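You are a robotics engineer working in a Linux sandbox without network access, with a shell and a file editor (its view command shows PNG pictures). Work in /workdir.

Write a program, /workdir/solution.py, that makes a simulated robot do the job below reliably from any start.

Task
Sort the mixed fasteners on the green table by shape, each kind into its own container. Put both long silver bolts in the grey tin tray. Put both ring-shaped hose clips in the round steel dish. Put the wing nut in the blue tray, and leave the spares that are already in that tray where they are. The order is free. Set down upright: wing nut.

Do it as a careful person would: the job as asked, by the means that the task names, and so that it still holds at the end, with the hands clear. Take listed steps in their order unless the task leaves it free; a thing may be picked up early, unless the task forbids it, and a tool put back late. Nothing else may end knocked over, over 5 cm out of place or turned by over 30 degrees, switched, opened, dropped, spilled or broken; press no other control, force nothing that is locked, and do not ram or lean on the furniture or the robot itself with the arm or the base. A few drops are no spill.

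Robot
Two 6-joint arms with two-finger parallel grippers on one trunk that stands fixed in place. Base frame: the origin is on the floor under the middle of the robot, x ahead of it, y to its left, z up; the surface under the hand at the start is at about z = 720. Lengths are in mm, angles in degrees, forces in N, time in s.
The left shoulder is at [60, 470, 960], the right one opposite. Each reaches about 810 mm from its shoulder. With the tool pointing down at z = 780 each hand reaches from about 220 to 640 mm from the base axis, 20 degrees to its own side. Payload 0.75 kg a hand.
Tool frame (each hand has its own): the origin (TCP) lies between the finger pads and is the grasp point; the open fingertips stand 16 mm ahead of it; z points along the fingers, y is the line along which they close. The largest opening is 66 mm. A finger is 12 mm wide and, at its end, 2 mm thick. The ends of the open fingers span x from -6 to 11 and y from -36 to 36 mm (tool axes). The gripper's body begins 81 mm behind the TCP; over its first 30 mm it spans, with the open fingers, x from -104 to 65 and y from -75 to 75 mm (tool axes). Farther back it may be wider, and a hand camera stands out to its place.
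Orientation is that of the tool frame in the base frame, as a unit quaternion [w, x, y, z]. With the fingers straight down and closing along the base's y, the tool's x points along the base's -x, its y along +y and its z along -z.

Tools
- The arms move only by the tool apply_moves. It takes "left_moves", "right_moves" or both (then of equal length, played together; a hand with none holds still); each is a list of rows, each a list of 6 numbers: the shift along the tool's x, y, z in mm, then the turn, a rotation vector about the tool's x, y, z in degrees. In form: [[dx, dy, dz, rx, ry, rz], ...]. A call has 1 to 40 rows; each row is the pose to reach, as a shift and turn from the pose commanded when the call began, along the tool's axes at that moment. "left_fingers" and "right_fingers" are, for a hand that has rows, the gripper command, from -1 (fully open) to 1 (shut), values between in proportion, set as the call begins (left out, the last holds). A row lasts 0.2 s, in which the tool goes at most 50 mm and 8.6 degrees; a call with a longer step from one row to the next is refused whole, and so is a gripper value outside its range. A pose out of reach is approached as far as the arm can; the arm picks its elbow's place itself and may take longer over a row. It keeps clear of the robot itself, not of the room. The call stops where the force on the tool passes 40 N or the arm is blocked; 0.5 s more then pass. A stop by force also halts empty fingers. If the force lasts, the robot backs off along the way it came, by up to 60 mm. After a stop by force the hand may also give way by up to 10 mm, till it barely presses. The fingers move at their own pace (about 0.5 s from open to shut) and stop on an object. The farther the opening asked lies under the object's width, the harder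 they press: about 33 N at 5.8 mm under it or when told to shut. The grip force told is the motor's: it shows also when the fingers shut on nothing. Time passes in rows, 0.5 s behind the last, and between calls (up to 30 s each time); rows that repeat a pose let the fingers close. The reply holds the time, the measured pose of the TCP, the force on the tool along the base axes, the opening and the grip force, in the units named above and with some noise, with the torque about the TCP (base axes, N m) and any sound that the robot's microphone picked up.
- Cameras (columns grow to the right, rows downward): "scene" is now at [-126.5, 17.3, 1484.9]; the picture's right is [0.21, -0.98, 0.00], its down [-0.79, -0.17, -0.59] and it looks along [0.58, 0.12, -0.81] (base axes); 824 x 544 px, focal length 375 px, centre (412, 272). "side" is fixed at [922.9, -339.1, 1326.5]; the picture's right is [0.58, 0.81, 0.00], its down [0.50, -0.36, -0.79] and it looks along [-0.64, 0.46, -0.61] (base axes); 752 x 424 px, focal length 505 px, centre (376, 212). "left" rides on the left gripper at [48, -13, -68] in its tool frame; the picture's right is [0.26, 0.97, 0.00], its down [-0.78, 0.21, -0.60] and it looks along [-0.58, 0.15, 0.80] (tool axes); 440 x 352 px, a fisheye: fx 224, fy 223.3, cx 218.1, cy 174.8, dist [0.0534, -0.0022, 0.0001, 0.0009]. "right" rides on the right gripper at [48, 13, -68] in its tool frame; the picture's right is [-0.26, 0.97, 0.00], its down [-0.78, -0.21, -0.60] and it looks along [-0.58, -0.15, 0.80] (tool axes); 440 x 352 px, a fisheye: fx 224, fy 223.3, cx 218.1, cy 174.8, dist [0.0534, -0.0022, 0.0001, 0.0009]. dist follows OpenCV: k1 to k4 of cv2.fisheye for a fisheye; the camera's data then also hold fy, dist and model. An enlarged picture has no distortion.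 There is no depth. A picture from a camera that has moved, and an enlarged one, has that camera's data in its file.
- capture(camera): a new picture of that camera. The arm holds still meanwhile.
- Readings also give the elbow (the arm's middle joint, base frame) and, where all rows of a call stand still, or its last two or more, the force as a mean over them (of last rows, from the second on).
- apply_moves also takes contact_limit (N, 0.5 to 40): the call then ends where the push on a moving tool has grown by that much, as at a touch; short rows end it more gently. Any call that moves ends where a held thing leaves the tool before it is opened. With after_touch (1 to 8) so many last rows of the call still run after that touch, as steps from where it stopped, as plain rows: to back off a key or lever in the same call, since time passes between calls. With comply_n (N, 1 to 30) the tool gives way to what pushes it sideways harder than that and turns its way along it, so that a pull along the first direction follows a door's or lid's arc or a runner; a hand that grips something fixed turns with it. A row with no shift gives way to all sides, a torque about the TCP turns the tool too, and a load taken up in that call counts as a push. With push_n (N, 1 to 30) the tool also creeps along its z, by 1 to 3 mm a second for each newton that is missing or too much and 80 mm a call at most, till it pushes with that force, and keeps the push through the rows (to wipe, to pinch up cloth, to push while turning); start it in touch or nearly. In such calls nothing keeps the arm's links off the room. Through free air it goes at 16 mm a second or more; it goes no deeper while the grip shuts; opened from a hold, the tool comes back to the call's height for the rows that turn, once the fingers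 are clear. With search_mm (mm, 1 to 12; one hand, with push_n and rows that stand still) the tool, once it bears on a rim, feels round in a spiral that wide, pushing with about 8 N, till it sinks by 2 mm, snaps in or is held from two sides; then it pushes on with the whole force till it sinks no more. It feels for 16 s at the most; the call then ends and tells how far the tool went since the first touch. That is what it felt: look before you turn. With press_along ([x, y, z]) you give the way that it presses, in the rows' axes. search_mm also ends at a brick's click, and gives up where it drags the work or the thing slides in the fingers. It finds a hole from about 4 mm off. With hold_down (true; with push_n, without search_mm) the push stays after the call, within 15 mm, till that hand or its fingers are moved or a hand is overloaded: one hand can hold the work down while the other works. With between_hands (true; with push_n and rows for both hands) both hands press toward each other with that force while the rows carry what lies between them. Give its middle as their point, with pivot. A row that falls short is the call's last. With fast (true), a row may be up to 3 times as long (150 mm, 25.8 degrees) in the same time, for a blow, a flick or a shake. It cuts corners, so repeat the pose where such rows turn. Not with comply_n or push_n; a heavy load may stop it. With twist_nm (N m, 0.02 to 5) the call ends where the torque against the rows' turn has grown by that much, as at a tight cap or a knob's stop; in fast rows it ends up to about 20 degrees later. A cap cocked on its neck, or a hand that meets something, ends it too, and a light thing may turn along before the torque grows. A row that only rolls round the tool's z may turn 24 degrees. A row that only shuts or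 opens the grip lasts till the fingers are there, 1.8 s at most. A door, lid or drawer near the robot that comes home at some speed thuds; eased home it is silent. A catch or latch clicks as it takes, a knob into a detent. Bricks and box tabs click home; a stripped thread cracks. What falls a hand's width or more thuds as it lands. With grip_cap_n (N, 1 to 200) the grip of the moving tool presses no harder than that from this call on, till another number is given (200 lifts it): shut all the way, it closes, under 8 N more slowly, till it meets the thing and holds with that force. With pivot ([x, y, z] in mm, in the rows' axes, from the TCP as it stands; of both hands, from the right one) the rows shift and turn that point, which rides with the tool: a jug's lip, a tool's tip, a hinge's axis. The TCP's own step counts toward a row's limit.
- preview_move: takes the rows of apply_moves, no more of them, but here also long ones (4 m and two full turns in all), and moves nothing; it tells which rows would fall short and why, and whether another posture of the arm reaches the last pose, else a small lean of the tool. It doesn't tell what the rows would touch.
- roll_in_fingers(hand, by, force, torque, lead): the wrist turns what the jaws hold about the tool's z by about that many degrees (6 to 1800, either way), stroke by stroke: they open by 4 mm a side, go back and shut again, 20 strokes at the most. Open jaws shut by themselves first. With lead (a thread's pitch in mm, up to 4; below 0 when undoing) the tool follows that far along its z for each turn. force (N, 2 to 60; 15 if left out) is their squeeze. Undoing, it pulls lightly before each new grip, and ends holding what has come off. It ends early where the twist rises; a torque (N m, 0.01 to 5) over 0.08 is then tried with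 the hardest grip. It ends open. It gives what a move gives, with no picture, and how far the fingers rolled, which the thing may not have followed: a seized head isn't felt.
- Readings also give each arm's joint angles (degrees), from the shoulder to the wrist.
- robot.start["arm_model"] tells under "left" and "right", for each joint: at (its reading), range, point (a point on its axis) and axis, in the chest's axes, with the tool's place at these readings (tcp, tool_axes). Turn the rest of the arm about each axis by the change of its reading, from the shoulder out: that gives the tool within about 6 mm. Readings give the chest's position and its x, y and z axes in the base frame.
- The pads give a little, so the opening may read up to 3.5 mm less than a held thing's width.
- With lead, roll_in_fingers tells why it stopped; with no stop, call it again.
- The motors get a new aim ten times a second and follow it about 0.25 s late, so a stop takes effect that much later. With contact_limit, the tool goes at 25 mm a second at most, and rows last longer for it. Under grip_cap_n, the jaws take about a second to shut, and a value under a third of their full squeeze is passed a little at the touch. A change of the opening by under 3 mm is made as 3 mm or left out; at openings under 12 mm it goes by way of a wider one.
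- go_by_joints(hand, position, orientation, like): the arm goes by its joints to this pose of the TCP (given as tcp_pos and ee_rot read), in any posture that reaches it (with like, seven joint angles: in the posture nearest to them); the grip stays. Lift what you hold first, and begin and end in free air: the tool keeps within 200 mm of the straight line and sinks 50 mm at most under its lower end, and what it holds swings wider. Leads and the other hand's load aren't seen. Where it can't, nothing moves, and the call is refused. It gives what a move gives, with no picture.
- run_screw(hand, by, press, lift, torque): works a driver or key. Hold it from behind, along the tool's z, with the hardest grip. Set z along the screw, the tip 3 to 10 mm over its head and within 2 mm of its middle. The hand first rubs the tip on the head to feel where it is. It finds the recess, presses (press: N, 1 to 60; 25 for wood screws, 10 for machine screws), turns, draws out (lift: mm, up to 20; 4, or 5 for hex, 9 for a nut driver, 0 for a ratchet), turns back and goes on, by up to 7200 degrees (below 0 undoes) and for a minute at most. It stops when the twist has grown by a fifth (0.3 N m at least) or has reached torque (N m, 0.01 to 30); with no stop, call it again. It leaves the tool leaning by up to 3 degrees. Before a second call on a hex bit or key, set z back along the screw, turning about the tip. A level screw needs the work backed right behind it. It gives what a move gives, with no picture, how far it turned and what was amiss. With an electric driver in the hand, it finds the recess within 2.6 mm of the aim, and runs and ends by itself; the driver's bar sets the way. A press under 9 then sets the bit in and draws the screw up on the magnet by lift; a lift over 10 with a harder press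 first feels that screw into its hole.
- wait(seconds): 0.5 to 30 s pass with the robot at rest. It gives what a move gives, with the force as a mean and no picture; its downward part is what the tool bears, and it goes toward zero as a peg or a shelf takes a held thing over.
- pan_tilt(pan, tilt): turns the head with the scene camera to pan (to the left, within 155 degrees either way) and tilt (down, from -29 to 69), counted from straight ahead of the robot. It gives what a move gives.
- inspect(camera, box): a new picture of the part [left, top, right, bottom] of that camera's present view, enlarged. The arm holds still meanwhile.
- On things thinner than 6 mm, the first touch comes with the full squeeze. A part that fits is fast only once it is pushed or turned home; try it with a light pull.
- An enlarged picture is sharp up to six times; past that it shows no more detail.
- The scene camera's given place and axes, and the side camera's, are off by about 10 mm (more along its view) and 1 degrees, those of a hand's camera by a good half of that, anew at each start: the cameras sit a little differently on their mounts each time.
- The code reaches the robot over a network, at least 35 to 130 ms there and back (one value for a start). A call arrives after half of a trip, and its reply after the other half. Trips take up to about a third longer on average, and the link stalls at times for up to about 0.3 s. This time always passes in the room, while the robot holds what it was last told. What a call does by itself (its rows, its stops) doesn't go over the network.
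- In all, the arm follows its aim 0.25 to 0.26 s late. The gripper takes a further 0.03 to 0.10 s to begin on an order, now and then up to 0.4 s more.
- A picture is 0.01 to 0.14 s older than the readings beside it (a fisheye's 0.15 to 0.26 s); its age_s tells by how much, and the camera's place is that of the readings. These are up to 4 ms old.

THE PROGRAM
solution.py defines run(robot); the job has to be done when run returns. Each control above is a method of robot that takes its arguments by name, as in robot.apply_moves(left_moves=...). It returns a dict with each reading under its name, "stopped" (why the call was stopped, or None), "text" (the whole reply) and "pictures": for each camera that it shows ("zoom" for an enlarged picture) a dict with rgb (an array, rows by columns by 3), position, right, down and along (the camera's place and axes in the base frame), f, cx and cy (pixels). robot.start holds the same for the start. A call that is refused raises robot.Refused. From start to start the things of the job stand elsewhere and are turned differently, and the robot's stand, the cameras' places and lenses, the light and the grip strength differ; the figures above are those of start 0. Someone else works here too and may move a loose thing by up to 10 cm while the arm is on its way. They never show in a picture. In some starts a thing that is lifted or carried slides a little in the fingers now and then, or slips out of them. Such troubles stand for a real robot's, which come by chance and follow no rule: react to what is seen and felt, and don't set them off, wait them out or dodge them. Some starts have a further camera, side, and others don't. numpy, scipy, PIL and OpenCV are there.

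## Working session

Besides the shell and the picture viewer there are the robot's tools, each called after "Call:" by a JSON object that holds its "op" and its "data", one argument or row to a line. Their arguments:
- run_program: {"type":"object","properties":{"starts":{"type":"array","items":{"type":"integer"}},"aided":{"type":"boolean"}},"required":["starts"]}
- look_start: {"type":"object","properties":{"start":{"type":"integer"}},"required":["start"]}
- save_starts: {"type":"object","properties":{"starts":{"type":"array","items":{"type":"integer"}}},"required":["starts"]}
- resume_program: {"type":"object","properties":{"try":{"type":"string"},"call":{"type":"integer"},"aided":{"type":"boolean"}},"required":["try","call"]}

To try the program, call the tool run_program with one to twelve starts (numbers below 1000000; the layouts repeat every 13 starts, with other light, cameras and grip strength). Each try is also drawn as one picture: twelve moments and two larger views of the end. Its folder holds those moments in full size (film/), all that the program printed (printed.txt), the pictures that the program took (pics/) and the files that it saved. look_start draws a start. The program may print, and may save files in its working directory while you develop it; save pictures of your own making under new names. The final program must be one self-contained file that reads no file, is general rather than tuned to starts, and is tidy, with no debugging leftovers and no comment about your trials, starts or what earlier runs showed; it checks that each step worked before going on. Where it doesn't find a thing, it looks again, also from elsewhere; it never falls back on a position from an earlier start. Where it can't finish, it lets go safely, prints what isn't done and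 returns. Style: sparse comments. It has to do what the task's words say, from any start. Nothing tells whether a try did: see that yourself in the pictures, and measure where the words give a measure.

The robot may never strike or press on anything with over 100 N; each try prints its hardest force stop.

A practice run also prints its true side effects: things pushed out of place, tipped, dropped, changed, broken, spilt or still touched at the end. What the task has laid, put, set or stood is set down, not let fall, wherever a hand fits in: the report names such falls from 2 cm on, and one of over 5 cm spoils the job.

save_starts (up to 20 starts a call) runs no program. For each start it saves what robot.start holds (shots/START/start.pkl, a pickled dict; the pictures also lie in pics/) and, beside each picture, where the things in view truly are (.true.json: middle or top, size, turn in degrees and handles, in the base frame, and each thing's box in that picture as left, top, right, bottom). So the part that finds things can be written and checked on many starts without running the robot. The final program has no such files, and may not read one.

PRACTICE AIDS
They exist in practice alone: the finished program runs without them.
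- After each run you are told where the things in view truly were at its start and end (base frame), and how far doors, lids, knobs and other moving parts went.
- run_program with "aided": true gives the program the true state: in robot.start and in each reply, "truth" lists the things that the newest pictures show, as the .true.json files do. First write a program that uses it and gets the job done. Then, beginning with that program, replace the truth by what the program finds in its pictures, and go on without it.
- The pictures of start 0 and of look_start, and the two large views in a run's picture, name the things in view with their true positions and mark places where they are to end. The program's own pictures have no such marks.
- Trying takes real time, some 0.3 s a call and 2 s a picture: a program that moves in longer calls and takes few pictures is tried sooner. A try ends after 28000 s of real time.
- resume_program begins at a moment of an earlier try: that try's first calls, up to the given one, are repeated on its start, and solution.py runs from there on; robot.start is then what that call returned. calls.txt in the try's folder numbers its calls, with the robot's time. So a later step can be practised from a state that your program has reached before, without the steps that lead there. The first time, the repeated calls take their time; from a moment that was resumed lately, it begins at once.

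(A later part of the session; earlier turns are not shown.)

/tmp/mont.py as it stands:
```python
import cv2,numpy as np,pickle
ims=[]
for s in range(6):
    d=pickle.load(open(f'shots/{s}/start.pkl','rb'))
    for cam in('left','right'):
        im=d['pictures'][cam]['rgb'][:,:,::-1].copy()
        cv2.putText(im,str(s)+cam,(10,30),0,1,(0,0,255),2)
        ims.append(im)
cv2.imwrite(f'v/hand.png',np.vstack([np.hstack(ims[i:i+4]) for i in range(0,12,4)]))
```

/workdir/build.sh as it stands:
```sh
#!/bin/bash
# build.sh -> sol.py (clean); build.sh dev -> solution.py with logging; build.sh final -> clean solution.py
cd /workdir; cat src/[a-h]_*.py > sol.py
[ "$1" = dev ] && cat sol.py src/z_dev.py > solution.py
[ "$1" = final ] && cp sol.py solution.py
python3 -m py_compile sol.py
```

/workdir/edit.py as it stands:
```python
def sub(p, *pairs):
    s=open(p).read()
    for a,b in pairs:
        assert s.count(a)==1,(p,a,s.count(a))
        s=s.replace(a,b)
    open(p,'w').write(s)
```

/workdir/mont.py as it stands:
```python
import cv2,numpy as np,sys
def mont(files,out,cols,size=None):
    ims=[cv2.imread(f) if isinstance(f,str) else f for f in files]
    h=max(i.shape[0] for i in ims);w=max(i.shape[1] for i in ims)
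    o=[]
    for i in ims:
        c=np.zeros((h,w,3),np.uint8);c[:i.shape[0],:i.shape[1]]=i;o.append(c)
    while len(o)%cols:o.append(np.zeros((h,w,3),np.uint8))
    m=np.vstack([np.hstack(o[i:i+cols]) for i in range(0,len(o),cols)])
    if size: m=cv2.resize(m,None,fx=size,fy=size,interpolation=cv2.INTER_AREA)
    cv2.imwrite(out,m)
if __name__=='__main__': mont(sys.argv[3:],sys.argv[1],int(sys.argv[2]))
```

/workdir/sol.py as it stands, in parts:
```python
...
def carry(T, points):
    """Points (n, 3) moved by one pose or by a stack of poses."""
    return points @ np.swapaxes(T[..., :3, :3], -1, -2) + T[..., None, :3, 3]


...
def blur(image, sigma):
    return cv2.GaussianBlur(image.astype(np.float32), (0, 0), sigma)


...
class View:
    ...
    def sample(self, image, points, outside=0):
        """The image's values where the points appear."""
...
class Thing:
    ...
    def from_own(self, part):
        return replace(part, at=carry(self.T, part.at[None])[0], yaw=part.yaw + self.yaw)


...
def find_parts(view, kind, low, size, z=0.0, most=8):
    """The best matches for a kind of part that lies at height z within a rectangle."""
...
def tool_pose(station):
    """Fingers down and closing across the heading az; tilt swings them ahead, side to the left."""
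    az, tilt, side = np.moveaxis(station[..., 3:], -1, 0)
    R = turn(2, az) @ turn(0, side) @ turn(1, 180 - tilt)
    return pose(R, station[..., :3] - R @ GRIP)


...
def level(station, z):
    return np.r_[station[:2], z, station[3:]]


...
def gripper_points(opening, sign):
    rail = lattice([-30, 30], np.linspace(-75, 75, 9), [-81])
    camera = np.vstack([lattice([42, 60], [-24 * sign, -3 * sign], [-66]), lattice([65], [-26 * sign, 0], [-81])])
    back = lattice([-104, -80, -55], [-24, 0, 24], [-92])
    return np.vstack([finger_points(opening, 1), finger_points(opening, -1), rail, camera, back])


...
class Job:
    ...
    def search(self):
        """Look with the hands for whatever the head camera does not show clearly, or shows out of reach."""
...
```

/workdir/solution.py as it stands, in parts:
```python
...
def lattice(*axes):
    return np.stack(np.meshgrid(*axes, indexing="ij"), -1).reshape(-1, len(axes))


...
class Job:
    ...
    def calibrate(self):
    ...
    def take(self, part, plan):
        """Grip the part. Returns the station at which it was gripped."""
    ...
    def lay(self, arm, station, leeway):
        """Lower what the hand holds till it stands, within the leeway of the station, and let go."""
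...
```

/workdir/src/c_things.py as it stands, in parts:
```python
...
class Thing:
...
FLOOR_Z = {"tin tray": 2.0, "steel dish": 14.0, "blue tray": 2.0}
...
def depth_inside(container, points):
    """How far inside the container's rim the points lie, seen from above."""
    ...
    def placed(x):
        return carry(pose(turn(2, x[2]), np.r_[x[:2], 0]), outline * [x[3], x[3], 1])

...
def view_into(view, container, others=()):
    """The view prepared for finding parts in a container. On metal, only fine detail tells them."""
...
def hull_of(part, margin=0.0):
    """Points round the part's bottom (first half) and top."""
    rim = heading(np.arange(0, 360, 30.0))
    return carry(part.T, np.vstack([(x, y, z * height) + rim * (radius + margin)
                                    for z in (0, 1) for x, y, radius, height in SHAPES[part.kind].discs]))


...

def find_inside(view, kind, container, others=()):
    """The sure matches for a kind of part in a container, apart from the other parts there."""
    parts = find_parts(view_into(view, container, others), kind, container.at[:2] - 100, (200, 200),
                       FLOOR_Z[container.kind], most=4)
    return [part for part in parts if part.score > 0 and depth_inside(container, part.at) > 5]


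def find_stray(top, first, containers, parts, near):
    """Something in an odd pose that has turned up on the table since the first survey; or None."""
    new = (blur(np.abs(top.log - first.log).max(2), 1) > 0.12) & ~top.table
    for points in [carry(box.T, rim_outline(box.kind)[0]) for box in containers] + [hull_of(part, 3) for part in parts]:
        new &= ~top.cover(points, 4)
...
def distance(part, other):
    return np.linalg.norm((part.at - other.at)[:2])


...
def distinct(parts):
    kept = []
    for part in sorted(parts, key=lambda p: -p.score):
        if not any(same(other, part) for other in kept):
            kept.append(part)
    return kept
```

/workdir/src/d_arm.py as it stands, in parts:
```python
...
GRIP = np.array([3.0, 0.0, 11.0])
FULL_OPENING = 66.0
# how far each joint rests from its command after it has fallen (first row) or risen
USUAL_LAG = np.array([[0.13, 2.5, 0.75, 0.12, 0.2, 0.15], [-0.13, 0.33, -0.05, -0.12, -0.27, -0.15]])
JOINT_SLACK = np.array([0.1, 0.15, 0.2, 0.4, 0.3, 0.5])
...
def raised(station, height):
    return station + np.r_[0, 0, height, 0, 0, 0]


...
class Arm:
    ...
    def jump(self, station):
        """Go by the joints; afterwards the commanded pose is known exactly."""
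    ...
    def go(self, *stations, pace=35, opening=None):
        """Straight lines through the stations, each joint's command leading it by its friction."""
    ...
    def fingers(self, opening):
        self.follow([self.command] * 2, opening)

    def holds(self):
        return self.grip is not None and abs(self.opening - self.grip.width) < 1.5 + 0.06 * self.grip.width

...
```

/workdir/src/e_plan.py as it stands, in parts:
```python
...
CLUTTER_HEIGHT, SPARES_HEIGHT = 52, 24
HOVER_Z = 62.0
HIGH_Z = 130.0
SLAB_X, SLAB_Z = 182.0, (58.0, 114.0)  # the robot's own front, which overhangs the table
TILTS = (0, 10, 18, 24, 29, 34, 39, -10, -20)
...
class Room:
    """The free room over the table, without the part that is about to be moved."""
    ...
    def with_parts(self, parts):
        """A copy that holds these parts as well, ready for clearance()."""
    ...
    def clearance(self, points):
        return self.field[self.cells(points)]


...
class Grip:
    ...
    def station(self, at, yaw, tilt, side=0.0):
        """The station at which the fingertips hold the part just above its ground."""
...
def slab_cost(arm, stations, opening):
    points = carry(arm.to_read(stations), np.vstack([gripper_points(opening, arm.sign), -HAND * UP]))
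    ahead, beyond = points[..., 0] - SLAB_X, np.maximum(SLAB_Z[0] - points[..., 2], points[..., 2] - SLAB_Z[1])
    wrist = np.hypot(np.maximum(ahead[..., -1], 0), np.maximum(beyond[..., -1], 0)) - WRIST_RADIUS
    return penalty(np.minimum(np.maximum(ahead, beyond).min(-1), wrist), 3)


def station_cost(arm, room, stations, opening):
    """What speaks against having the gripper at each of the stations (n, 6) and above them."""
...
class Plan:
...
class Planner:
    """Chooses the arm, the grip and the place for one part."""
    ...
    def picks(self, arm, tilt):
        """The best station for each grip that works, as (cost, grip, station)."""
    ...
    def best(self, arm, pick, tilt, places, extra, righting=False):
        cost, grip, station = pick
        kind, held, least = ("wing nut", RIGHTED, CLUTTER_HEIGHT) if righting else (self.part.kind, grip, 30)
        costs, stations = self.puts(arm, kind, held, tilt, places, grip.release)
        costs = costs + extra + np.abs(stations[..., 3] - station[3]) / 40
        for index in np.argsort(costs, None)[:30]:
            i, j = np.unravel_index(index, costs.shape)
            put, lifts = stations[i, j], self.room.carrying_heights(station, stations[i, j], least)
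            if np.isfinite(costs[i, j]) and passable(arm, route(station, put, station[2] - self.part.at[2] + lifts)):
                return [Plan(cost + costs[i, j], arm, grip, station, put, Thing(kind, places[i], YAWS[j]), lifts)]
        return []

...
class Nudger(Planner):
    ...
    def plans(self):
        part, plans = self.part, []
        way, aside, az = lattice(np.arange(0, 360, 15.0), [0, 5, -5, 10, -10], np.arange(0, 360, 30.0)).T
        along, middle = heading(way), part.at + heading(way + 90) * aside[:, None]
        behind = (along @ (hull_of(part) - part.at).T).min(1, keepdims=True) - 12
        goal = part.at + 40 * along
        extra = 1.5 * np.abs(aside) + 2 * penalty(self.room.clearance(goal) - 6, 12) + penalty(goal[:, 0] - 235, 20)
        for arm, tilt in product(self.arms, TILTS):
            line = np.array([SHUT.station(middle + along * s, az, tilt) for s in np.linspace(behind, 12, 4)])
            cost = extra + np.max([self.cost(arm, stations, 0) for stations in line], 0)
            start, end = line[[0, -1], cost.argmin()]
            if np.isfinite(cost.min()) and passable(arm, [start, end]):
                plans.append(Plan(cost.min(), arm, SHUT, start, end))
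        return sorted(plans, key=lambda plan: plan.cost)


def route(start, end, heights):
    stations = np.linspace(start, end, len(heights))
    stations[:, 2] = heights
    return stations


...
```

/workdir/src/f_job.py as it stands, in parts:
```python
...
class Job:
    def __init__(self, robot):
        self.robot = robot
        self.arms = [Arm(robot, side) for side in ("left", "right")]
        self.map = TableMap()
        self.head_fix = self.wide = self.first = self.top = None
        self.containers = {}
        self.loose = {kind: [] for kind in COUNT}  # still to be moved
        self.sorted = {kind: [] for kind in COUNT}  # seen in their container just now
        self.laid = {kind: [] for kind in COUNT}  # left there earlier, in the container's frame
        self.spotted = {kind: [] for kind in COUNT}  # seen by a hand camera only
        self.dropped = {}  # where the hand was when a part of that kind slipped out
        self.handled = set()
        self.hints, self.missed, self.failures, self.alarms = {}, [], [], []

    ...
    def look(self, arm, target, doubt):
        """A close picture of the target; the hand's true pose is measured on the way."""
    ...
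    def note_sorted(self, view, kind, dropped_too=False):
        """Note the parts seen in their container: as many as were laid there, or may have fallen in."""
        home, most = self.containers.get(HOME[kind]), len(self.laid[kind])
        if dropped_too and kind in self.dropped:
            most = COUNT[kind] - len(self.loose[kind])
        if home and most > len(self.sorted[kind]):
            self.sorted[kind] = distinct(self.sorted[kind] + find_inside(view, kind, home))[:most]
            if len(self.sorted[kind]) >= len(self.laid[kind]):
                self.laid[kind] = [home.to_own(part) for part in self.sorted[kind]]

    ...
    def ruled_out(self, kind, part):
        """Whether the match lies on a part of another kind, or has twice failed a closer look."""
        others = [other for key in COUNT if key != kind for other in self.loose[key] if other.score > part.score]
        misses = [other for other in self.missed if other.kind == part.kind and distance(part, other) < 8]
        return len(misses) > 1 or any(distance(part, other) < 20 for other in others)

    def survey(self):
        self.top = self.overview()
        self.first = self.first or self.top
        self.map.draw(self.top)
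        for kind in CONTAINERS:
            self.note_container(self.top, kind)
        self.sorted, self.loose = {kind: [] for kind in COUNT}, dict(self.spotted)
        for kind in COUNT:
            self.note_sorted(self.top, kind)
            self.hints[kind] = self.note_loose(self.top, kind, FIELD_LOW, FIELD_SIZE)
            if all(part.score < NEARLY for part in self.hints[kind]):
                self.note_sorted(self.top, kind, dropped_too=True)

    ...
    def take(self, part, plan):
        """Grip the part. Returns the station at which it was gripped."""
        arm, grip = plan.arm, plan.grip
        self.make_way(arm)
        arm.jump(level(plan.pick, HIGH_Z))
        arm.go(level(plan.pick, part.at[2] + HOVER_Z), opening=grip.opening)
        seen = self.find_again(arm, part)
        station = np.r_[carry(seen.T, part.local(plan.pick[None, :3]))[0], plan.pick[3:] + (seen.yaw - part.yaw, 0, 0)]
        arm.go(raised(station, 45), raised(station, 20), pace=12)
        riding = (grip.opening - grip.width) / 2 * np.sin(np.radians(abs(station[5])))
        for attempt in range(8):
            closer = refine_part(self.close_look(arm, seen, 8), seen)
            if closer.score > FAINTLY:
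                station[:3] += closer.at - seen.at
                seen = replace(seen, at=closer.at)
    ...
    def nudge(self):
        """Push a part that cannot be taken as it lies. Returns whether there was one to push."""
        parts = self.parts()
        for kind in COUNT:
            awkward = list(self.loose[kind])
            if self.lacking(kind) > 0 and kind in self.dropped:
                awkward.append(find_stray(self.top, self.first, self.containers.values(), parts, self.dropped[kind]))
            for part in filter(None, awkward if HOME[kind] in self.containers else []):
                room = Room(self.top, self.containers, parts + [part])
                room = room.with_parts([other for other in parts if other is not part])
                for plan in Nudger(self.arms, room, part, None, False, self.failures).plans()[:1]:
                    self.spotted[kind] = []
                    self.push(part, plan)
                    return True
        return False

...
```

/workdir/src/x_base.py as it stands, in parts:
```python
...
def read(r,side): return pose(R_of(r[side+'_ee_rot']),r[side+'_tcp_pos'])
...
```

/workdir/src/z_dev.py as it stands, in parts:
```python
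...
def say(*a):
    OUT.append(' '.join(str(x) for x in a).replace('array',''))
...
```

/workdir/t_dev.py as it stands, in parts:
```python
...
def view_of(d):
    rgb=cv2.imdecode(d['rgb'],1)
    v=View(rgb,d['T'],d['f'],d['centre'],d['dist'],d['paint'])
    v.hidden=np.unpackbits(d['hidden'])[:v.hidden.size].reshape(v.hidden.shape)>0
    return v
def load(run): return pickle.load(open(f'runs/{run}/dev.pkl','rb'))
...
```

```bash
cd /workdir && grep False runs/029_start0/slab.txt; echo; head -30 runs/029_start0/slab.txt | cut -c1-120
```

```text
right [215. -53.   9.  52. -10.  12.] 0.9 10.0 False ('10', "the arm would meet the robot's body", '12.0')
left [ 219.   71.    9. -109.  -10.  -22.] 1.6 14.0 False ('10', "the arm would meet the robot's body", '11.0')
right [238. -91.   9. 131.   0.  12.] 1.6 10.0 False ('10', "the arm would meet the robot's body", '3.0')
left [ 210.   -8.    9. -132.   10.  -12.] 1.9 10.0 False ('10', "the arm would meet the robot's body", '13.0')
left [ 218.   84.    9. -138.   10.  -12.] 1.9 10.0 False ('10', "the arm would meet the robot's body", '9.0')
right [210.  35.   9.  64.   0.  22.] 2.4 10.0 False ('10', "the arm would meet the robot's body", '6.0')

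left [ 220.   48.    9. -183.   10.  -12.] 0.1 10.0 True None
right [224. -46.   9. 176.  10. -12.] 0.1 10.0 True None
left [225.  -2.   9.  -5. -10. -30.] 0.3 10.0 True None
right [223. -17.   9. -16. -20.  30.] 0.3 18.0 True None
left [260. -21.   9. -88.  18.   0.] 0.5 34.0 True None
right [259. -44.   9. -49. -10.  12.] 0.6 34.0 True None
right [249. -46.   9. -71.  10. -12.] 0.6 14.0 True None
right [212. -29.   9. 135.  39.   0.] 0.6 22.0 True None
right [227. -62.   9. -92. -20. -22.] 0.8 14.0 True None
right [215. -53.   9.  52. -10.  12.] 0.9 10.0 False ('10', "the arm would meet the robot's body", '12.0')
left [235.  64.   9.  11. -10. -22.] 1.4 18.0 True None
left [ 219.   71.    9. -109.  -10.  -22.] 1.6 14.0 False ('10', "the arm would meet the robot's body", '11.0')
left [234. -50.   9.  38.   0.  12.] 1.6 10.0 True None
right [237.  49.   9. 125.   0.  12.] 1.6 10.0 True None
right [246. -93.   9. 128.   0.  12.] 1.6 10.0 True None
right [238. -91.   9. 131.   0.  12.] 1.6 10.0 False ('10', "the arm would meet the robot's body", '3.0')
left [ 207.   57.    9. -175.   18.  -22.] 1.6 10.0 True None
left [ 235.   -1.    9. -165.   18.   22.] 1.6 10.0 True None
left [236.  68.   9.   9. -10. -30.] 1.7 26.0 True None
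left [ 220.   46.    9. -207.   18.    0.] 1.7 18.0 True None
right [211. -46.   9.   4. -20.  12.] 1.8 18.0 True None
right [248. -86.   9.  55.  18.  22.] 1.8 14.0 True None
left [220.  51.   9. -45.   0. -22.] 1.8 18.0 True None
right [257. -45.   9. 147.   0.  30.] 1.9 14.0 True None
left [ 210.   -8.    9. -132.   10.  -12.] 1.9 10.0 False ('10', "the arm would meet the robot's body", '13.0')
left [ 218.   84.    9. -138.   10.  -12.] 1.9 10.0 False ('10', "the arm would meet the robot's body", '9.0')
right [219. -85.   9. 202.  24.  22.] 2.0 14.0 True None
right [226. -64.   9.  70.  18.  30.] 2.0 10.0 True None
right [224. -14.   9.  62.  18.  30.] 2.0 10.0 True None
right [210.  35.   9.  64.   0.  22.] 2.4 10.0 False ('10', "the arm would meet the robot's body", '6.0')
```

```bash
cd /workdir && cat > /tmp/t_slab.py <<'E'
import sys,re; sys.path.insert(0,'/workdir')
from sol import *
np.set_printoptions(precision=0,suppress=True,linewidth=200)
for l in open('runs/029_start0/slab.txt'):
    side=l.split()[0]; st=np.array([float(v) for v in re.search(r'\[(.*?)\]',l).group(1).split()])
    ok='True' in l; short=0 if ok else float(re.search(r"'([\d.]+)'\)",l).group(1))
    P=carry(tool_pose(level(st,7+short)),gripper_points(27,1 if side=='left' else -1))
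    m=(P[:,0]<190)&(P[:,2]>90)&(P[:,2]<130)
    if m.any():
        Q=P[m]; i=np.argmin(np.maximum(Q[:,0]-178,Q[:,2]-114))
        print('ok ' if ok else 'BAD',st,Q[i],gripper_points(27,1 if side=='left' else -1)[m][i])
E
python3 /tmp/t_slab.py
```

```text
ok  [ 220.   48.    9. -183.   10.  -12.] [178.   3. 111.] [-55.  24. -92.]
ok  [224. -46.   9. 176.  10. -12.] [157. -89. 115.] [-80.  24. -92.]
ok  [225.  -2.   9.  -5. -10. -30.] [183.  30. 108.] [ 65. -26. -81.]
ok  [223. -17.   9. -16. -20.  30.] [182. -61. 100.] [ 65.   0. -81.]
ok  [260. -21.   9. -88.  18.   0.] [185. -27. 105.] [-30. -75. -81.]
ok  [249. -46.   9. -71.  10. -12.] [183. -24. 107.] [ 30. -75. -81.]
ok  [212. -29.   9. 135.  39.   0.] [ 182. -105.   99.] [-30.  75. -81.]
ok  [227. -62.   9. -92. -20. -22.] [ 183. -123.  105.] [-30. -75. -81.]
BAD [215. -53.   9.  52. -10.  12.] [184. -83. 108.] [ 60.  24. -66.]
ok  [235.  64.   9.  11. -10. -22.] [184.  93. 101.] [ 65.   0. -81.]
BAD [ 219.   71.    9. -109.  -10.  -22.] [184.  32. 118.] [-30. -56. -81.]
ok  [234. -50.   9.  38.   0.  12.] [179. -24. 113.] [ 30.  75. -81.]
ok  [237.  49.   9. 125.   0.  12.] [174.  45. 113.] [-30.  75. -81.]
ok  [246. -93.   9. 128.   0.  12.] [179. -10. 113.] [-104.   24.  -92.]
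BAD [238. -91.   9. 131.   0.  12.] [ 175. -102.  116.] [-30.  75. -81.]
ok  [ 207.   57.    9. -175.   18.  -22.] [166. -15. 113.] [-80.  24. -92.]
ok  [ 235.   -1.    9. -165.   18.   22.] [172.  53. 113.] [-80. -24. -92.]
ok  [236.  68.   9.   9. -10. -30.] [184. 111.  95.] [ 65.   0. -81.]
ok  [ 220.   46.    9. -207.   18.    0.] [183. -19. 105.] [-30.  75. -81.]
ok  [211. -46.   9.   4. -20.  12.] [184. -44. 102.] [ 60.  24. -66.]
ok  [248. -86.   9.  55.  18.  22.] [ 184. -107.  108.] [ 30.  75. -81.]
ok  [220.  51.   9. -45.   0. -22.] [183. 102. 102.] [ 65. -26. -81.]
ok  [257. -45.   9. 147.   0.  30.] [184.  39. 108.] [-104.   24.  -92.]
BAD [ 210.   -8.    9. -132.   10.  -12.] [187.  -9. 122.] [-30. -38. -81.]
BAD [ 218.   84.    9. -138.   10.  -12.] [182.  99. 122.] [-30. -56. -81.]
ok  [219. -85.   9. 202.  24.  22.] [161. -33. 117.] [-80. -24. -92.]
ok  [226. -64.   9.  70.  18.  30.] [ 184. -106.  113.] [ 30.  75. -81.]
ok  [224. -14.   9.  62.  18.  30.] [176. -50. 113.] [ 30.  75. -81.]
BAD [210.  35.   9.  64.   0.  22.] [182.  18. 119.] [ 30.  56. -81.]
ok  [234.  46.   9.  28.   0.  22.] [184.   8. 102.] [ 65.  26. -81.]
ok  [213. -83.   9. 152.  24.   0.] [ 184. -153.  104.] [-30.  75. -81.]
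ok  [243. -78.   9. 195.  24.  30.] [166.  -6. 114.] [-104.  -24.  -92.]
ok  [231.   7.   9.  33.   0.  22.] [185. -35. 102.] [ 65.  26. -81.]
ok  [217. -86.   9. -52.  10. -30.] [173. -66. 119.] [ 30. -75. -81.]
ok  [249. -32.   9. 119.   0.  12.] [186. -29. 113.] [-30.  75. -81.]
ok  [232. -93.   9.  60.  10.  22.] [ 178. -111.  115.] [ 30.  75. -81.]
ok  [233. -77.   9. -75.  10. -22.] [186. -46. 115.] [ 30. -75. -81.]
ok  [257.  95.   9. -62.  29. -22.] [186. 134.  98.] [ 30. -75. -81.]
ok  [ 239.   74.    9. -101.  -20.  -22.] [186.  21. 105.] [-30. -75. -81.]
ok  [259. -38.   9. -25.  18. -12.] [186. -67. 100.] [ 30. -75. -81.]
ok  [246.  -1.   9. -73.   0. -12.] [186.   9. 113.] [ 30. -75. -81.]
ok  [226. -12.   9. 112.  34.  12.] [185. -54. 115.] [-30.  75. -81.]
ok  [258.  52.   9.  76.  24.  12.] [187.   6.  94.] [ 30.  75. -81.]
ok  [232.  91.   9. 100. -10.  22.] [186. 132. 114.] [-30.  75. -81.]
ok  [ 249.   83.    9. -188.   10.  -12.] [179.  45. 115.] [-80.  24. -92.]
ok  [ 227.   84.    9. -174.   10.  -12.] [168.  30. 115.] [-80.  24. -92.]
ok  [ 249.  -28.    9. -189.   10.  -12.] [178. -65. 115.] [-80.  24. -92.]
ok  [ 249.  -20.    9. -149.   10.   12.] [170. -12. 115.] [-80. -24. -92.]
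ok  [ 247.  -42.    9. -177.   10.   12.] [181.   2. 115.] [-80. -24. -92.]
ok  [244. -17.   9. 201.  10.  12.] [167.   5. 115.] [-80. -24. -92.]
ok  [ 255.   58.    9. -186.   10.  -12.] [163.  19. 119.] [-104.   24.  -92.]
ok  [248. -22.   9.  -3.   0.   0.] [186. -19.  99.] [ 65.   0. -81.]
ok  [236.  22.   9. 195.  10. -12.] [164. -47. 119.] [-104.   24.  -92.]
ok  [ 254.  -16.    9. -185.   10.  -12.] [163. -57. 119.] [-104.   24.  -92.]
ok  [ 246.   57.    9. -222.   29.  -22.] [182.  19. 119.] [-80.  24. -92.]
ok  [222.  -6.   9. 165.  18. -12.] [164. -41. 123.] [-80.  24. -92.]
ok  [235. -56.   9.  -8. -10.   0.] [187. -75. 108.] [ 65. -26. -81.]
ok  [225. -46.   9. -47. -10. -12.] [179. -75. 116.] [ 30. -75. -81.]
ok  [232.  17.   9. -59. -10. -12.] [181.  -1. 116.] [ 30. -75. -81.]
ok  [238.  13.   9.  26. -10. -12.] [188.  12. 106.] [ 65.   0. -81.]
ok  [228. -73.   9.  72.  18.  30.] [ 187. -117.  113.] [ 30.  75. -81.]
ok  [240. -48.   9. -75.  18. -22.] [187.  -6. 108.] [ 30. -75. -81.]
ok  [229. -18.   9.  70. -20.  12.] [181.   6. 116.] [ 30.  75. -81.]
ok  [225.   2.   9. -55. -20. -12.] [185. -34. 116.] [ 30. -75. -81.]
ok  [214. -53.   9.  39. -20.  12.] [185.  -8. 116.] [ 30.  75. -81.]
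ok  [227.  72.   9. -34. -10. -12.] [187.  94. 112.] [ 65. -26. -81.]
ok  [ 234.   30.    9. -103.   10.  -12.] [178.  26. 117.] [-30. -75. -81.]
ok  [ 217.   87.    9. -164.   24.  -30.] [188. -15. 114.] [-104.   24.  -92.]
ok  [207.  15.   9.  54.   0.  30.] [176.   4. 124.] [ 30.  75. -81.]
ok  [243. -80.   9. -38. -10.   0.] [ 188. -133.  102.] [ 30. -75. -81.]
ok  [ 233.  -54.    9. -143.   34.   22.] [181.  -4. 120.] [-80. -24. -92.]
ok  [ 213.   83.    9. -105.  -10.  -30.] [179.  42. 118.] [-30. -75. -81.]
ok  [ 229.   50.    9. -124.   18.  -12.] [183.  77. 118.] [-30. -75. -81.]
ok  [243. -85.   9. 155.  10.  30.] [180. -12. 123.] [-104.   24.  -92.]
ok  [ 216.   21.    9. -133.   10.  -22.] [188. -40. 123.] [-80. -24. -92.]
ok  [220. -83.   9. 182.  10.   0.] [180. -60. 119.] [-55. -24. -92.]
ok  [222. -27.   9. 185.  10.   0.] [181.  -7. 119.] [-55. -24. -92.]
ok  [215. -70.   9. 174.  10.   0.] [178. -42. 119.] [-55. -24. -92.]
ok  [238.  81.   9.   6. -10. -22.] [189. 114. 101.] [ 65.   0. -81.]
ok  [ 227.  -82.    9. -110.  -10.  -30.] [ 189. -120.  118.] [-30. -75. -81.]
ok  [218. -57.   9. 185.  29.  22.] [189.  12. 119.] [-80. -24. -92.]
ok  [ 256.   65.    9. -137.   18.   12.] [188.  69. 123.] [-80. -24. -92.]
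ok  [229. -16.   9. -56.  10. -30.] [187.   7. 119.] [ 30. -75. -81.]
ok  [213.  96.   9. -84.  10. -30.] [187. 136. 119.] [ 30. -75. -81.]
ok  [ 250.   83.    9. -163.   10.  -12.] [180.  11. 119.] [-104.   24.  -92.]
```

```bash
cd /workdir && cat t_plan.py; cat t_dev.py; cat t_red2.py
```

```text
from t_dev import *
import resource
class FakeRobot:
    Refused=Exception
    def __init__(s,n): s.start=pickle.load(open(f'shots/{n}/start.pkl','rb'))
def job_of(run,i=-1):
    e=[e for e in load(run) if e[0]=='top'][i]
    job=Job(FakeRobot(0)); job.top=view_of(e[1]); job.containers={k:Thing(**c) for k,c in e[2].items()}
    return job,e
if __name__=='__main__':
    job,e=job_of('019_start101')
    rng=np.random.default_rng(0)
    cases=[((272.7,89.1,0),-52)]+[((rng.uniform(260,540),rng.uniform(-100,200),0),rng.uniform(-180,180)) for _ in range(10)]+[((585,90,2),y) for y in (0,45,90,135,180)]
    for at,yaw in cases:
        job.loose['wing nut']=[Thing('fallen nut',np.array(at,float),yaw)]
        t=time.time(); r=job.choose()
        print(np.array(at),round(yaw),'%.1fs'%(time.time()-t),r and (r[2].arm.side,round(r[2].cost),r[2].pick.round(),r[2].put.round(),r[2].spot.kind,r[2].lifts[[0,-1]]))
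    print(resource.getrusage(0).ru_maxrss/1000)
from t_common import *
def view_of(d):
    rgb=cv2.imdecode(d['rgb'],1)
    v=View(rgb,d['T'],d['f'],d['centre'],d['dist'],d['paint'])
    v.hidden=np.unpackbits(d['hidden'])[:v.hidden.size].reshape(v.hidden.shape)>0
    return v
def load(run): return pickle.load(open(f'runs/{run}/dev.pkl','rb'))
def dots(im,v,pts,c=(0,0,255),r=2):
    for p in v.project(np.asarray(pts,float)): cv2.circle(im,(int(np.clip(p[0],-99,9999)),int(np.clip(p[1],-99,9999))),r,c,-1)
from t_dev import *
ims=[]
for run in sys.argv[1:]:
    T=[e for e in load(run) if e[0]=='top']
    e=T[-1]
    v=view_of(e[1]); home=Thing(**e[2]['blue tray'])
    for k in ('wing nut','fallen nut'):
        for p in find_parts(v,k,home.at[:2]-100,(200,200),2,most=3):
            if p.score<-0.1 or depth_inside(home,p.at)<5: continue
            im=bgr(v); uv=v.project(p.at).astype(int); big=cv2.resize(im[uv[1]-55:uv[1]+55,uv[0]-55:uv[0]+55],None,fx=2,fy=2)
            body=carry(p.T,SHAPES[k].ridges[SHAPES[k].ridges[:,7]>0,:3])
            for q in (v.project(body)-uv+55)*2: cv2.circle(big,(int(q[0]),int(q[1])),1,(0,255,255),-1)
            cv2.putText(big,'%s %s %.2f'%(run[-3:],k[:4],p.score),(2,12),0,.45,(255,255,255)); ims.append(big)
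mont(ims,'v/a.png',6)
```

```bash
cd /workdir && cat t_common.py; ls runs | grep -E "^02[0-6]" | tr '\n' ' '; cat > t_up.py <<'E'
from t_dev import *
import glob,os
rows=[]
for run in sorted(os.path.basename(p) for p in glob.glob('runs/02[0-6]_*')):
    if not os.path.exists(f'runs/{run}/dev.pkl'): continue
    T=[e for e in load(run) if e[0]=='top']
    out=[]
    for e in T[-2:]:
        if 'blue tray' not in e[2]: continue
        laid=[Thing(**p) for p in e[4] if p['kind']=='wing nut']
        if not laid: continue
        v=view_of(e[1]); home=Thing(**e[2]['blue tray']); at=home.from_own(laid[0]).at
        s=[]
        for k in ('wing nut','fallen nut'):
            f=[p for p in find_parts(v,k,at[:2]-35,(70,70),2,most=3) if np.linalg.norm((p.at-at)[:2])<25]
            s.append('%s %.2f d%.0f'%(k[:4],f[0].score,np.linalg.norm((f[0].at-at)[:2])) if f else k[:4]+' none')
        out.append(' '.join(s))
    print(run,' | '.join(out),flush=True)
E
python3 t_up.py
```

```text
import sys,glob,pickle,time
from sol import *
from mont import mont
np.set_printoptions(precision=1,suppress=True,linewidth=200)
NAMES={'tin scrap tray':'tin tray','steel parts dish':'steel dish','blue spares tray':'blue tray'}
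def logs(): return sorted(glob.glob('runs/003*/log.pkl')+glob.glob('runs/006*/log.pkl'),key=lambda f:int(f.split('start')[1].split('/')[0])%13)
def tiles_of(log): return [View.of(r) for k,a,r in log if k=='pic' and a[2]=='tile']
def truth_of(log): return [(NAMES.get(t['name'],t['name']),np.array(t['centre']),t.get('yaw')) for t in log[0][2]['truth']]
CAL=pickle.load(open('cal.pkl','rb')) if glob.glob('cal.pkl') else {}
def top_of(f,log):
    top=stitch(tiles_of(log)); tilt,sc=CAL[f]
    top.T=nudged(top.T,np.r_[0,0,0,tilt,0]); top.T[2,3]/=sc
    return top
def truth_map(top,log):
    """truth moved into the map frame by a rigid fit on the containers"""
    tr=truth_of(log); d={n:c for n,c,y in tr}
    B=np.array([find_container(top,k)[0].at[:2] for k in CONTAINERS]); A=np.array([d[k][:2] for k in CONTAINERS])
    a=(A-A.mean(0))@[1,1j]; b=(B-B.mean(0))@[1,1j]; th=np.angle((b*a.conj()).sum())
    out=[]
    for n,c,y in tr:
        p=((c[:2]-A.mean(0))@[1,1j])*np.exp(1j*th); p=np.array([p.real,p.imag])+B.mean(0)
        y=(y or 0)+np.degrees(th)
        if n=='hose clip': y-=90; p=p-3.5*heading(y)[:2]
        out.append(Thing(n,np.r_[p,0],wrap(y)))
    return out
def bgr(v): return np.ascontiguousarray(np.clip(v.rgb[...,::-1],0,255).astype(np.uint8))
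020_start33 021_start39 021_start40 021_start41 021_start42 021_start43 021_start44 022_start39 022_start41 022_start42 022_start43 022_start45 022_start47 023_start42 023_start46 023_start47 023_start48 023_start49 023_start50 024_start101 024_start102 024_start112 024_start113 024_start114 024_start47 025_start115 025_start116 025_start117 025_start118 025_start119 025_start120 026_start117 026_start118 026_start121 026_start122 026_start123 026_start124 020_start33 wing 0.12 d0 fall -0.20 d14
021_start39 wing 0.03 d0 fall -0.33 d14
021_start40 wing 0.18 d0 fall -0.28 d13
021_start41 wing 0.14 d0 fall -0.33 d13
021_start42 wing 0.17 d0 fall -0.29 d19
021_start43 wing 0.04 d0 fall -0.31 d14
021_start44 wing 0.11 d0 fall -0.18 d13
022_start39 wing 0.07 d0 fall -0.29 d14
022_start41 wing 0.15 d0 fall -0.31 d13
022_start42 
022_start43 wing 0.05 d0 fall -0.21 d15
022_start45 wing 0.03 d0 fall -0.19 d15
022_start47 
023_start42 
023_start46 wing 0.07 d0 fall -0.19 d12
023_start47 
023_start48 
023_start49 wing 0.08 d0 fall -0.18 d14
023_start50 wing -0.07 d9 fall -0.35 d23 | wing -0.07 d9 fall -0.36 d23
024_start101 wing 0.13 d0 fall -0.21 d14 | wing 0.13 d0 fall -0.22 d14
024_start102 wing -0.04 d4 fall -0.26 d11 | wing -0.04 d4 fall -0.27 d11
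024_start112 wing 0.23 d0 fall -0.62 d15
024_start113 wing 0.00 d0 fall -0.08 d16 | wing 0.01 d0 fall -0.08 d16
024_start114 wing 0.04 d0 fall -0.13 d15 | wing 0.04 d0 fall -0.12 d15
024_start47 wing 0.23 d0 fall -0.56 d10 | wing 0.23 d0 fall -0.64 d17
025_start115 wing -0.10 d5 fall -0.41 d18 | wing -0.09 d5 fall -0.68 d12
025_start116 wing 0.23 d0 fall -0.46 d12
025_start117 wing 0.08 d0 fall -0.46 d21 | wing 0.09 d0 fall -0.44 d21
025_start118 wing 0.20 d0 fall -0.39 d13 | wing 0.19 d0 fall -0.76 d17
025_start119 wing 0.10 d0 fall -0.34 d13 | wing 0.09 d0 fall -0.34 d13
025_start120 wing 0.18 d0 fall -0.23 d12
026_start117 wing 0.10 d0 fall -0.51 d21 | wing 0.10 d0 fall -0.50 d22
026_start118 wing 0.20 d0 fall -0.78 d22
026_start121 wing -0.02 d2 fall -0.26 d16 | wing -0.02 d1 fall -0.28 d17
026_start122 wing 0.04 d0 fall -0.28 d14 | wing 0.05 d0 fall -0.25 d14
026_start123 wing 0.13 d0 fall -0.33 d13 | wing 0.13 d0 fall -0.34 d13
026_start124 wing 0.05 d0 fall -0.13 d14
```

```bash
cd /workdir && cat > t_up2.py <<'E'
from t_dev import *
import glob,os
for run in sorted(os.path.basename(p) for p in glob.glob('runs/0[12]*_*')):
    if not os.path.exists(f'runs/{run}/dev.pkl') or 'fall' not in open(f'runs/{run}/dev.txt').read() or run=='026_start121': continue
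    try: L=load(run)
    except Exception: continue
    last=None
    for e in L:
        if e[0]=='top':
            F=[Thing(**p) for p in e[3] if p['kind']=='fallen nut']; last=F[0] if F else None; v=view_of(e[1]); name='head'
        elif e[0]=='look' and last is not None and e[5] is not None and np.linalg.norm(e[5][:2]-last.at[:2])<10 and e[3][2,3]>40 and e[4]>20:
            v=view_of(e[2]); name='hand'
        else: continue
        if last is None: continue
        at=last.at; s=[]
        for k in ('wing nut','fallen nut'):
            f=[p for p in find_parts(v,k,at[:2]-35,(70,70),at[2],most=3) if np.linalg.norm((p.at-at)[:2])<25]
            s.append('%s %.2f d%.0f'%(k[:4],f[0].score,np.linalg.norm((f[0].at-at)[:2])) if f else k[:4]+' none')
        print(run,name,at.round(),*s,flush=True)
E
python3 t_up2.py
```

```text
020_start33 head [389. 220.   0.] wing -0.31 d11 fall 0.19 d0
020_start33 hand [389. 220.   0.] wing -0.36 d14 fall 0.19 d0
021_start39 head [294.  94.   0.] wing -0.32 d11 fall 0.15 d0
021_start39 hand [294.  94.   0.] wing -0.40 d13 fall 0.18 d0
021_start39 head [318. 159.   0.] wing -0.43 d11 fall 0.19 d0
021_start39 hand [318. 159.   0.] wing -0.30 d11 fall 0.19 d3
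021_start39 head [342.  84.   0.] wing -0.27 d13 fall -0.04 d0
021_start39 hand [342.  84.   0.] wing -0.51 d7 fall -0.20 d9
021_start39 head [342.  84.   0.] wing -0.27 d13 fall -0.04 d0
021_start39 hand [342.  84.   0.] wing -0.42 d9 fall -0.28 d21
021_start39 head [318. 149.   0.] wing -0.18 d10 fall 0.13 d0
021_start39 hand [318. 149.   0.] wing -0.33 d15 fall 0.16 d1
021_start39 head [343. 165.   0.] wing -0.33 d12 fall 0.16 d0
021_start39 hand [343. 165.   0.] wing -0.36 d9 fall 0.18 d2
021_start39 head [314. 162.   0.] wing -0.35 d5 fall 0.19 d0
021_start39 hand [314. 162.   0.] wing -0.26 d16 fall 0.19 d3
021_start39 head [315. 154.   0.] wing -0.34 d9 fall 0.19 d0
021_start39 hand [315. 154.   0.] wing -0.36 d15 fall 0.18 d1
021_start39 head [314. 149.   0.] wing -0.32 d9 fall 0.18 d0
021_start39 hand [314. 149.   0.] wing -0.33 d15 fall 0.19 d1
021_start39 head [314. 147.   0.] wing -0.33 d9 fall 0.18 d0
021_start39 hand [314. 147.   0.] wing -0.35 d15 fall 0.19 d1
021_start39 head [315. 145.   0.] wing -0.34 d9 fall 0.19 d0
021_start39 hand [315. 145.   0.] wing -0.34 d14 fall 0.19 d1
021_start39 head [304. -78.   0.] wing -0.36 d12 fall 0.16 d0
021_start39 hand [304. -78.   0.] wing -0.37 d14 fall 0.17 d2
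021_start39 head [308. -82.   0.] wing -0.33 d11 fall 0.16 d0
021_start39 hand [308. -82.   0.] wing -0.33 d15 fall 0.17 d2
021_start39 head [315. -73.   0.] wing -0.39 d18 fall 0.19 d0
021_start39 hand [315. -73.   0.] wing -0.22 d10 fall 0.19 d3
021_start39 head [280. -35.   0.] wing -0.24 d5 fall 0.19 d0
021_start39 hand [280. -35.   0.] wing -0.25 d14 fall 0.19 d1
021_start39 head [327. -35.   0.] wing -0.31 d16 fall 0.19 d0
021_start39 hand [327. -35.   0.] wing -0.46 d14 fall 0.18 d0
021_start41 head [306.  17.   0.] wing -0.30 d7 fall 0.19 d0
021_start41 hand [306.  17.   0.] wing -0.25 d19 fall 0.14 d2
021_start41 head [305.  17.   0.] wing -0.36 d24 fall 0.19 d0
021_start41 hand [305.  17.   0.] wing -0.29 d18 fall 0.17 d1
021_start41 head [296.  19.   0.] wing -0.37 d17 fall 0.17 d0
021_start41 hand [296.  19.   0.] wing -0.39 d5 fall 0.17 d1
021_start41 head [349. -41.   0.] wing -0.34 d6 fall 0.19 d0
021_start41 hand [349. -41.   0.] wing -0.35 d6 fall 0.19 d1
021_start42 head [269. -95.   0.] wing -0.17 d13 fall 0.19 d0
021_start42 hand [269. -95.   0.] wing -0.31 d14 fall 0.19 d0
021_start42 head [ 331. -102.    0.] wing -0.40 d6 fall 0.19 d0
021_start42 hand [ 331. -102.    0.] wing -0.33 d14 fall 0.19 d2
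021_start43 head [478. 102.   0.] wing -0.13 d13 fall 0.11 d0
021_start43 hand [478. 102.   0.] wing -0.29 d10 fall 0.18 d2
021_start43 head [374. 177.   0.] wing -0.28 d17 fall 0.18 d0
021_start43 hand [374. 177.   0.] wing -0.36 d9 fall 0.19 d1
021_start43 head [383. 184.   0.] wing -0.31 d18 fall 0.17 d0
021_start43 hand [383. 184.   0.] wing -0.32 d15 fall 0.18 d1
021_start43 head [397. 192.   0.] wing none fall 0.16 d0
021_start43 hand [397. 192.   0.] wing -0.38 d12 fall 0.15 d3
021_start44 head [363. -30.   0.] wing -0.27 d12 fall 0.18 d0
021_start44 hand [363. -30.   0.] wing -0.34 d11 fall 0.19 d1
021_start44 head [ 290. -124.    0.] wing -0.43 d18 fall 0.18 d0
021_start44 hand [ 290. -124.    0.] wing -0.45 d12 fall 0.18 d1
022_start42 head [604. -49.   2.] wing none fall -0.32 d0
022_start42 head [604. -49.   2.] wing none fall -0.34 d0
023_start42 head [434. 114.  14.] wing none fall none
023_start42 hand [434. 114.  14.] wing none fall none
023_start42 head [ 305. -174.    0.] wing -0.22 d23 fall 0.01 d0
023_start42 hand [ 305. -174.    0.] wing -0.32 d9 fall -0.25 d22
023_start42 head [ 305. -174.    0.] wing -0.22 d20 fall 0.00 d0
023_start42 hand [ 305. -174.    0.] wing -0.39 d14 fall -0.33 d13
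023_start46 head [415. 235.   0.] wing -0.15 d14 fall 0.15 d0
023_start46 head [415. 235.   0.] wing -0.15 d14 fall 0.14 d0
023_start46 hand [415. 235.   0.] wing -0.44 d8 fall 0.13 d2
023_start46 head [420. 268.   0.] wing -0.37 d19 fall 0.18 d0
023_start46 hand [420. 268.   0.] wing -0.37 d14 fall 0.18 d0
023_start46 hand [420. 268.   0.] wing -0.38 d14 fall 0.19 d0
023_start46 head [432. 238.   0.] wing -0.34 d13 fall 0.19 d0
023_start46 hand [432. 238.   0.] wing -0.36 d8 fall 0.19 d0
023_start49 head [292. 138.   0.] wing -0.34 d17 fall 0.19 d0
023_start49 hand [292. 138.   0.] wing -0.38 d10 fall 0.19 d2
023_start50 head [404. 192.   0.] wing -0.34 d8 fall 0.19 d0
023_start50 head [404. 192.   0.] wing -0.35 d8 fall 0.19 d0
023_start50 hand [404. 192.   0.] wing -0.35 d8 fall 0.19 d2
023_start50 head [ 405. -162.    2.] wing none fall none
023_start50 hand [ 405. -162.    2.] wing none fall none
```

```bash
cd /workdir && cp -r src src_bak4 && cat src/y_exp2.py edit.py && cat > /tmp/e1.py <<'E'
import sys; sys.path.insert(0,'/workdir')
from edit import sub
sub('src/c_things.py',
('''def find_inside(view, kind, container, others=()):
    """The sure matches for a kind of part in a container, apart from the other parts there."""
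    parts = find_parts(view_into(view, container, others), kind, container.at[:2] - 100, (200, 200),
                       FLOOR_Z[container.kind], most=4)
    return [part for part in parts if part.score > 0 and depth_inside(container, part.at) > 5]


def find_stray(top, first, containers, parts, near):
    """Something in an odd pose that has turned up on the table since the first survey; or None."""
    new = (blur(np.abs(top.log - first.log).max(2), 1) > 0.12) & ~top.table
''','''def find_inside(view, kind, container, others=(), expected=()):
    """The matches for a kind of part in a container. Where one is expected, a weaker match will do."""
    parts = find_parts(view_into(view, container, others), kind, container.at[:2] - 100, (200, 200),
                       FLOOR_Z[container.kind], most=4)
    return [part for part in parts if depth_inside(container, part.at) > 5
            and part.score > (-0.13 if any(distance(part, other) < 12 for other in expected) else 0)]


def find_stray(top, changed, containers, parts, near):
    """Something in an odd pose that has turned up on the table; or None."""
    new = changed & ~top.table
'''))
sub('src/f_job.py',
('''        self.head_fix = self.wide = self.first = self.top = None
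''','''        self.head_fix = self.wide = self.first = self.top = None
        self.changed = None  # where the latest survey differs from the first
'''),
('''            self.sorted[kind] = distinct(self.sorted[kind] + find_inside(view, kind, home))[:most]
''','''            found = find_inside(view, kind, home, expected=self.placed(kind))
            for fallen in find_inside(view, "fallen nut", home) if kind == "wing nut" else []:
                found = [part for part in found if part.score > fallen.score or distance(part, fallen) > 20]
            self.sorted[kind] = distinct(self.sorted[kind] + found)[:most]
'''),
('''        """Whether the match lies on a part of another kind, or has twice failed a closer look."""
''','''        """Whether the match lies on clutter or on a part of another kind, or has twice failed a closer look."""
        if part.kind == "fallen nut" and part.score < 0.1 and self.top.sample(self.changed, hull_of(part)).mean() < 0.1:
            return True
'''),
('''        self.first = self.first or self.top
''','''        self.first = self.first or self.top
        self.changed = blur(np.abs(self.top.log - self.first.log).max(2), 1) > 0.12
'''),
('''find_stray(self.top, self.first, self''','''find_stray(self.top, self.changed, self'''),
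('''        arm.jump(level(plan.pick, HIGH_Z))
        arm.go(level(plan.pick, part.at[2] + HOVER_Z), opening=grip.opening)
''','''        arm.approach(plan.pick, part.at[2] + HOVER_Z, grip.opening)
'''),
('''        arm.jump(level(plan.pick, HIGH_Z))
        arm.go(raised(plan.pick, 52), opening=0)
''','''        arm.approach(plan.pick, plan.pick[2] + 52, 0)
'''))
sub('src/d_arm.py',
('''    def holds(self):''','''    def approach(self, station, z, opening):
        self.jump(level(station, HIGH_Z))
        self.fingers(opening)
        self.go(level(station, z))

    def holds(self):'''),
('''FULL_OPENING = 66.0
''','''FULL_OPENING = 66.0
HOVER_Z, HIGH_Z = 62.0, 130.0
'''))
sub('src/e_plan.py',
('''HOVER_Z = 62.0
HIGH_Z = 130.0
''',''),
('(58.0, 114.0)','(58.0, 118.0)'))
E
python3 /tmp/e1.py && ./build.sh && grep -n "passable" -A4 src/e_plan.py | tail -8
```

```text
_work=Job.work
COUNT_ALL=dict(COUNT)
_choose=Job.choose
def choose(self):
    keep=self.loose; 
    if not keep['wing nut']: return None
    parts=[part for kind in COUNT for part in self.loose[kind]+self.placed(kind)]
    part=keep['wing nut'][0]; room=Room(self.top,self.containers,parts).with_parts([o for o in parts if o is not part])
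    plans=(Righter if part.kind=='fallen nut' else Planner)(self.arms,room,part,self.containers['blue tray'],False,self.failures).plans()
    if not plans: return None
    r=plans[0]; say(' plan',part.kind,r.arm.side,'%.0f'%r.cost,r.pick.round(),r.put.round(),r.spot.kind,r.lifts[[0,-1]])
    return 'wing nut',part,r
Job.choose=choose
Job.undone=lambda self:[] if self.sorted['wing nut'] else ['nut']
def work(self):
    self.calibrate()
    for k in range(6):
      try:
        self.survey()
        if any(t.get('tilt',0)>45 for t in self.robot.truth or [] if t['name']=='wing nut'): break
        if not self.loose['wing nut']: self.search()
        kind,part,plan=self.choose(); arm=plan.arm
        if part.kind!='wing nut': break
        g=self.take(part,plan)
        self.handled.add('wing nut'); self.dropped['wing nut']=g[:3]*(1,1,0); self.spotted['wing nut']=[]
        arm.go(level(g,40))
        rng=np.random.default_rng(int(g[0]*1000)%1000)
        S=np.array([np.r_[g[:2],42,g[3]+d,t,sd] for sd in (60,-60,54,-54) for t in (g[4],0) for d in (0,30,-30,60,-60,90,-90)])
        c=posture_cost(arm,S)+slab_cost(arm,S,30)-abs(S[:,5])*3+rng.uniform(0,30,len(S))
        spot=S[c.argmin()]; say('spot',spot,c.min())
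        arm.go(np.r_[g[:2],70,spot[3:5],0]); arm.go(level(spot,70),spot); arm.let_go(); arm.go(raised(spot,60))
      except Trouble as t: say('exp',t)
    self.failures=[]
    _work(self)
Job.work=work
_sv=Job.survey
def survey(self):
    _sv(self); say('   truth',[(t['centre'],t.get('yaw'),t.get('tilt')) for t in self.robot.truth or [] if t['name']=='wing nut'])
Job.survey=survey
def sub(p, *pairs):
    s=open(p).read()
    for a,b in pairs:
        assert s.count(a)==1,(p,a,s.count(a))
        s=s.replace(a,b)
    open(p,'w').write(s)
316-
317-
--
324:def passable(arm, stations):
325-    """Whether the arm gets down to the first station, along them and up from the last, clear of its limits."""
326-    path = between([level(stations[0], HIGH_Z), *stations, level(stations[-1], HIGH_Z)])
327-    return bool(np.isfinite(posture_cost(arm, path) + slab_cost(arm, path, 40)).all())
328-
```

```bash
cd /workdir && cat > /tmp/e2.py <<'E'
import sys; sys.path.insert(0,'/workdir')
from edit import sub
sub('src/e_plan.py',
('''def passable(arm, stations):''','''def passable(arm, stations, opening):'''),
('''slab_cost(arm, path, 40)).all())''','''slab_cost(arm, path, opening)).all())'''),
('''            if np.isfinite(costs[i, j]) and passable(arm, route(station, put, station[2] - self.part.at[2] + lifts)):
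''','''            way = route(station, put, station[2] - self.part.at[2] + lifts)
            if np.isfinite(costs[i, j]) and passable(arm, way, grip.opening):
'''),
('''passable(arm, [start, end]):''','''passable(arm, [start, end], 0):'''))
E
python3 /tmp/e2.py; cat > src/y_exp3.py <<'E'

_work=Job.work
def work(self):
    self.calibrate(); self.survey()
    if not self.loose['hose clip']: self.search()
    parts=self.parts(); best=None
    for part in self.loose['hose clip']:
        room=Room(self.top,self.containers,parts).with_parts([o for o in parts if o is not part])
        P=Planner(self.arms,room,part,self.containers['steel dish'],False,[])
        for arm in self.arms:
            for t in (-36,-32):
                for pick in P.picks(arm,t):
                    if pick[1].shift==0 and (best is None or pick[0]<best[0]): best=(pick[0],part,arm,pick,room,P,t)
    if best is None: say('no exp'); return _work(self)
    _,part,arm,pick,room,P,t=best
    rng=np.random.default_rng(int(part.at[0]*1000)%1000)
    places=lattice(np.arange(290, 520, 10.0), np.arange(-200, 260, 10.0), [0]); places=places[room.clearance(places)>28]
    S=np.array([np.r_[p[:2],23,az,t+90,0] for p in places for az in range(0,360,30)])
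    c=station_cost(arm,room,S,62)+rng.uniform(0,15,len(S))+np.linalg.norm(S[:,:2]-self.containers['steel dish'].at[:2],axis=1)/8
    spot=S[c.argmin()]; say('spot',spot,c.min())
    try:
        g=self.take(part,Plan(0,arm,pick[1],pick[2],spot))
        arm.go(level(g,90),pace=12); arm.go(level(spot,90),pace=22); self.look(arm,None,24)
        self.lay(arm,spot,30)
    except Trouble as tr: say('exp',tr)
    self.handled.add('hose clip'); self.dropped['hose clip']=arm.grip_point*(1,1,0); self.spotted['hose clip']=[]
    _work(self)
Job.work=work
_sv=Job.survey
def survey(self):
    _sv(self); say('   truth',[(np.round(t['centre']),t.get('yaw'),t.get('tilt')) for t in self.robot.truth or [] if t['name']=='hose clip'])
Job.survey=survey
E
./build.sh dev; cat src/y_exp3.py >> solution.py
```

```text
(no output)
```

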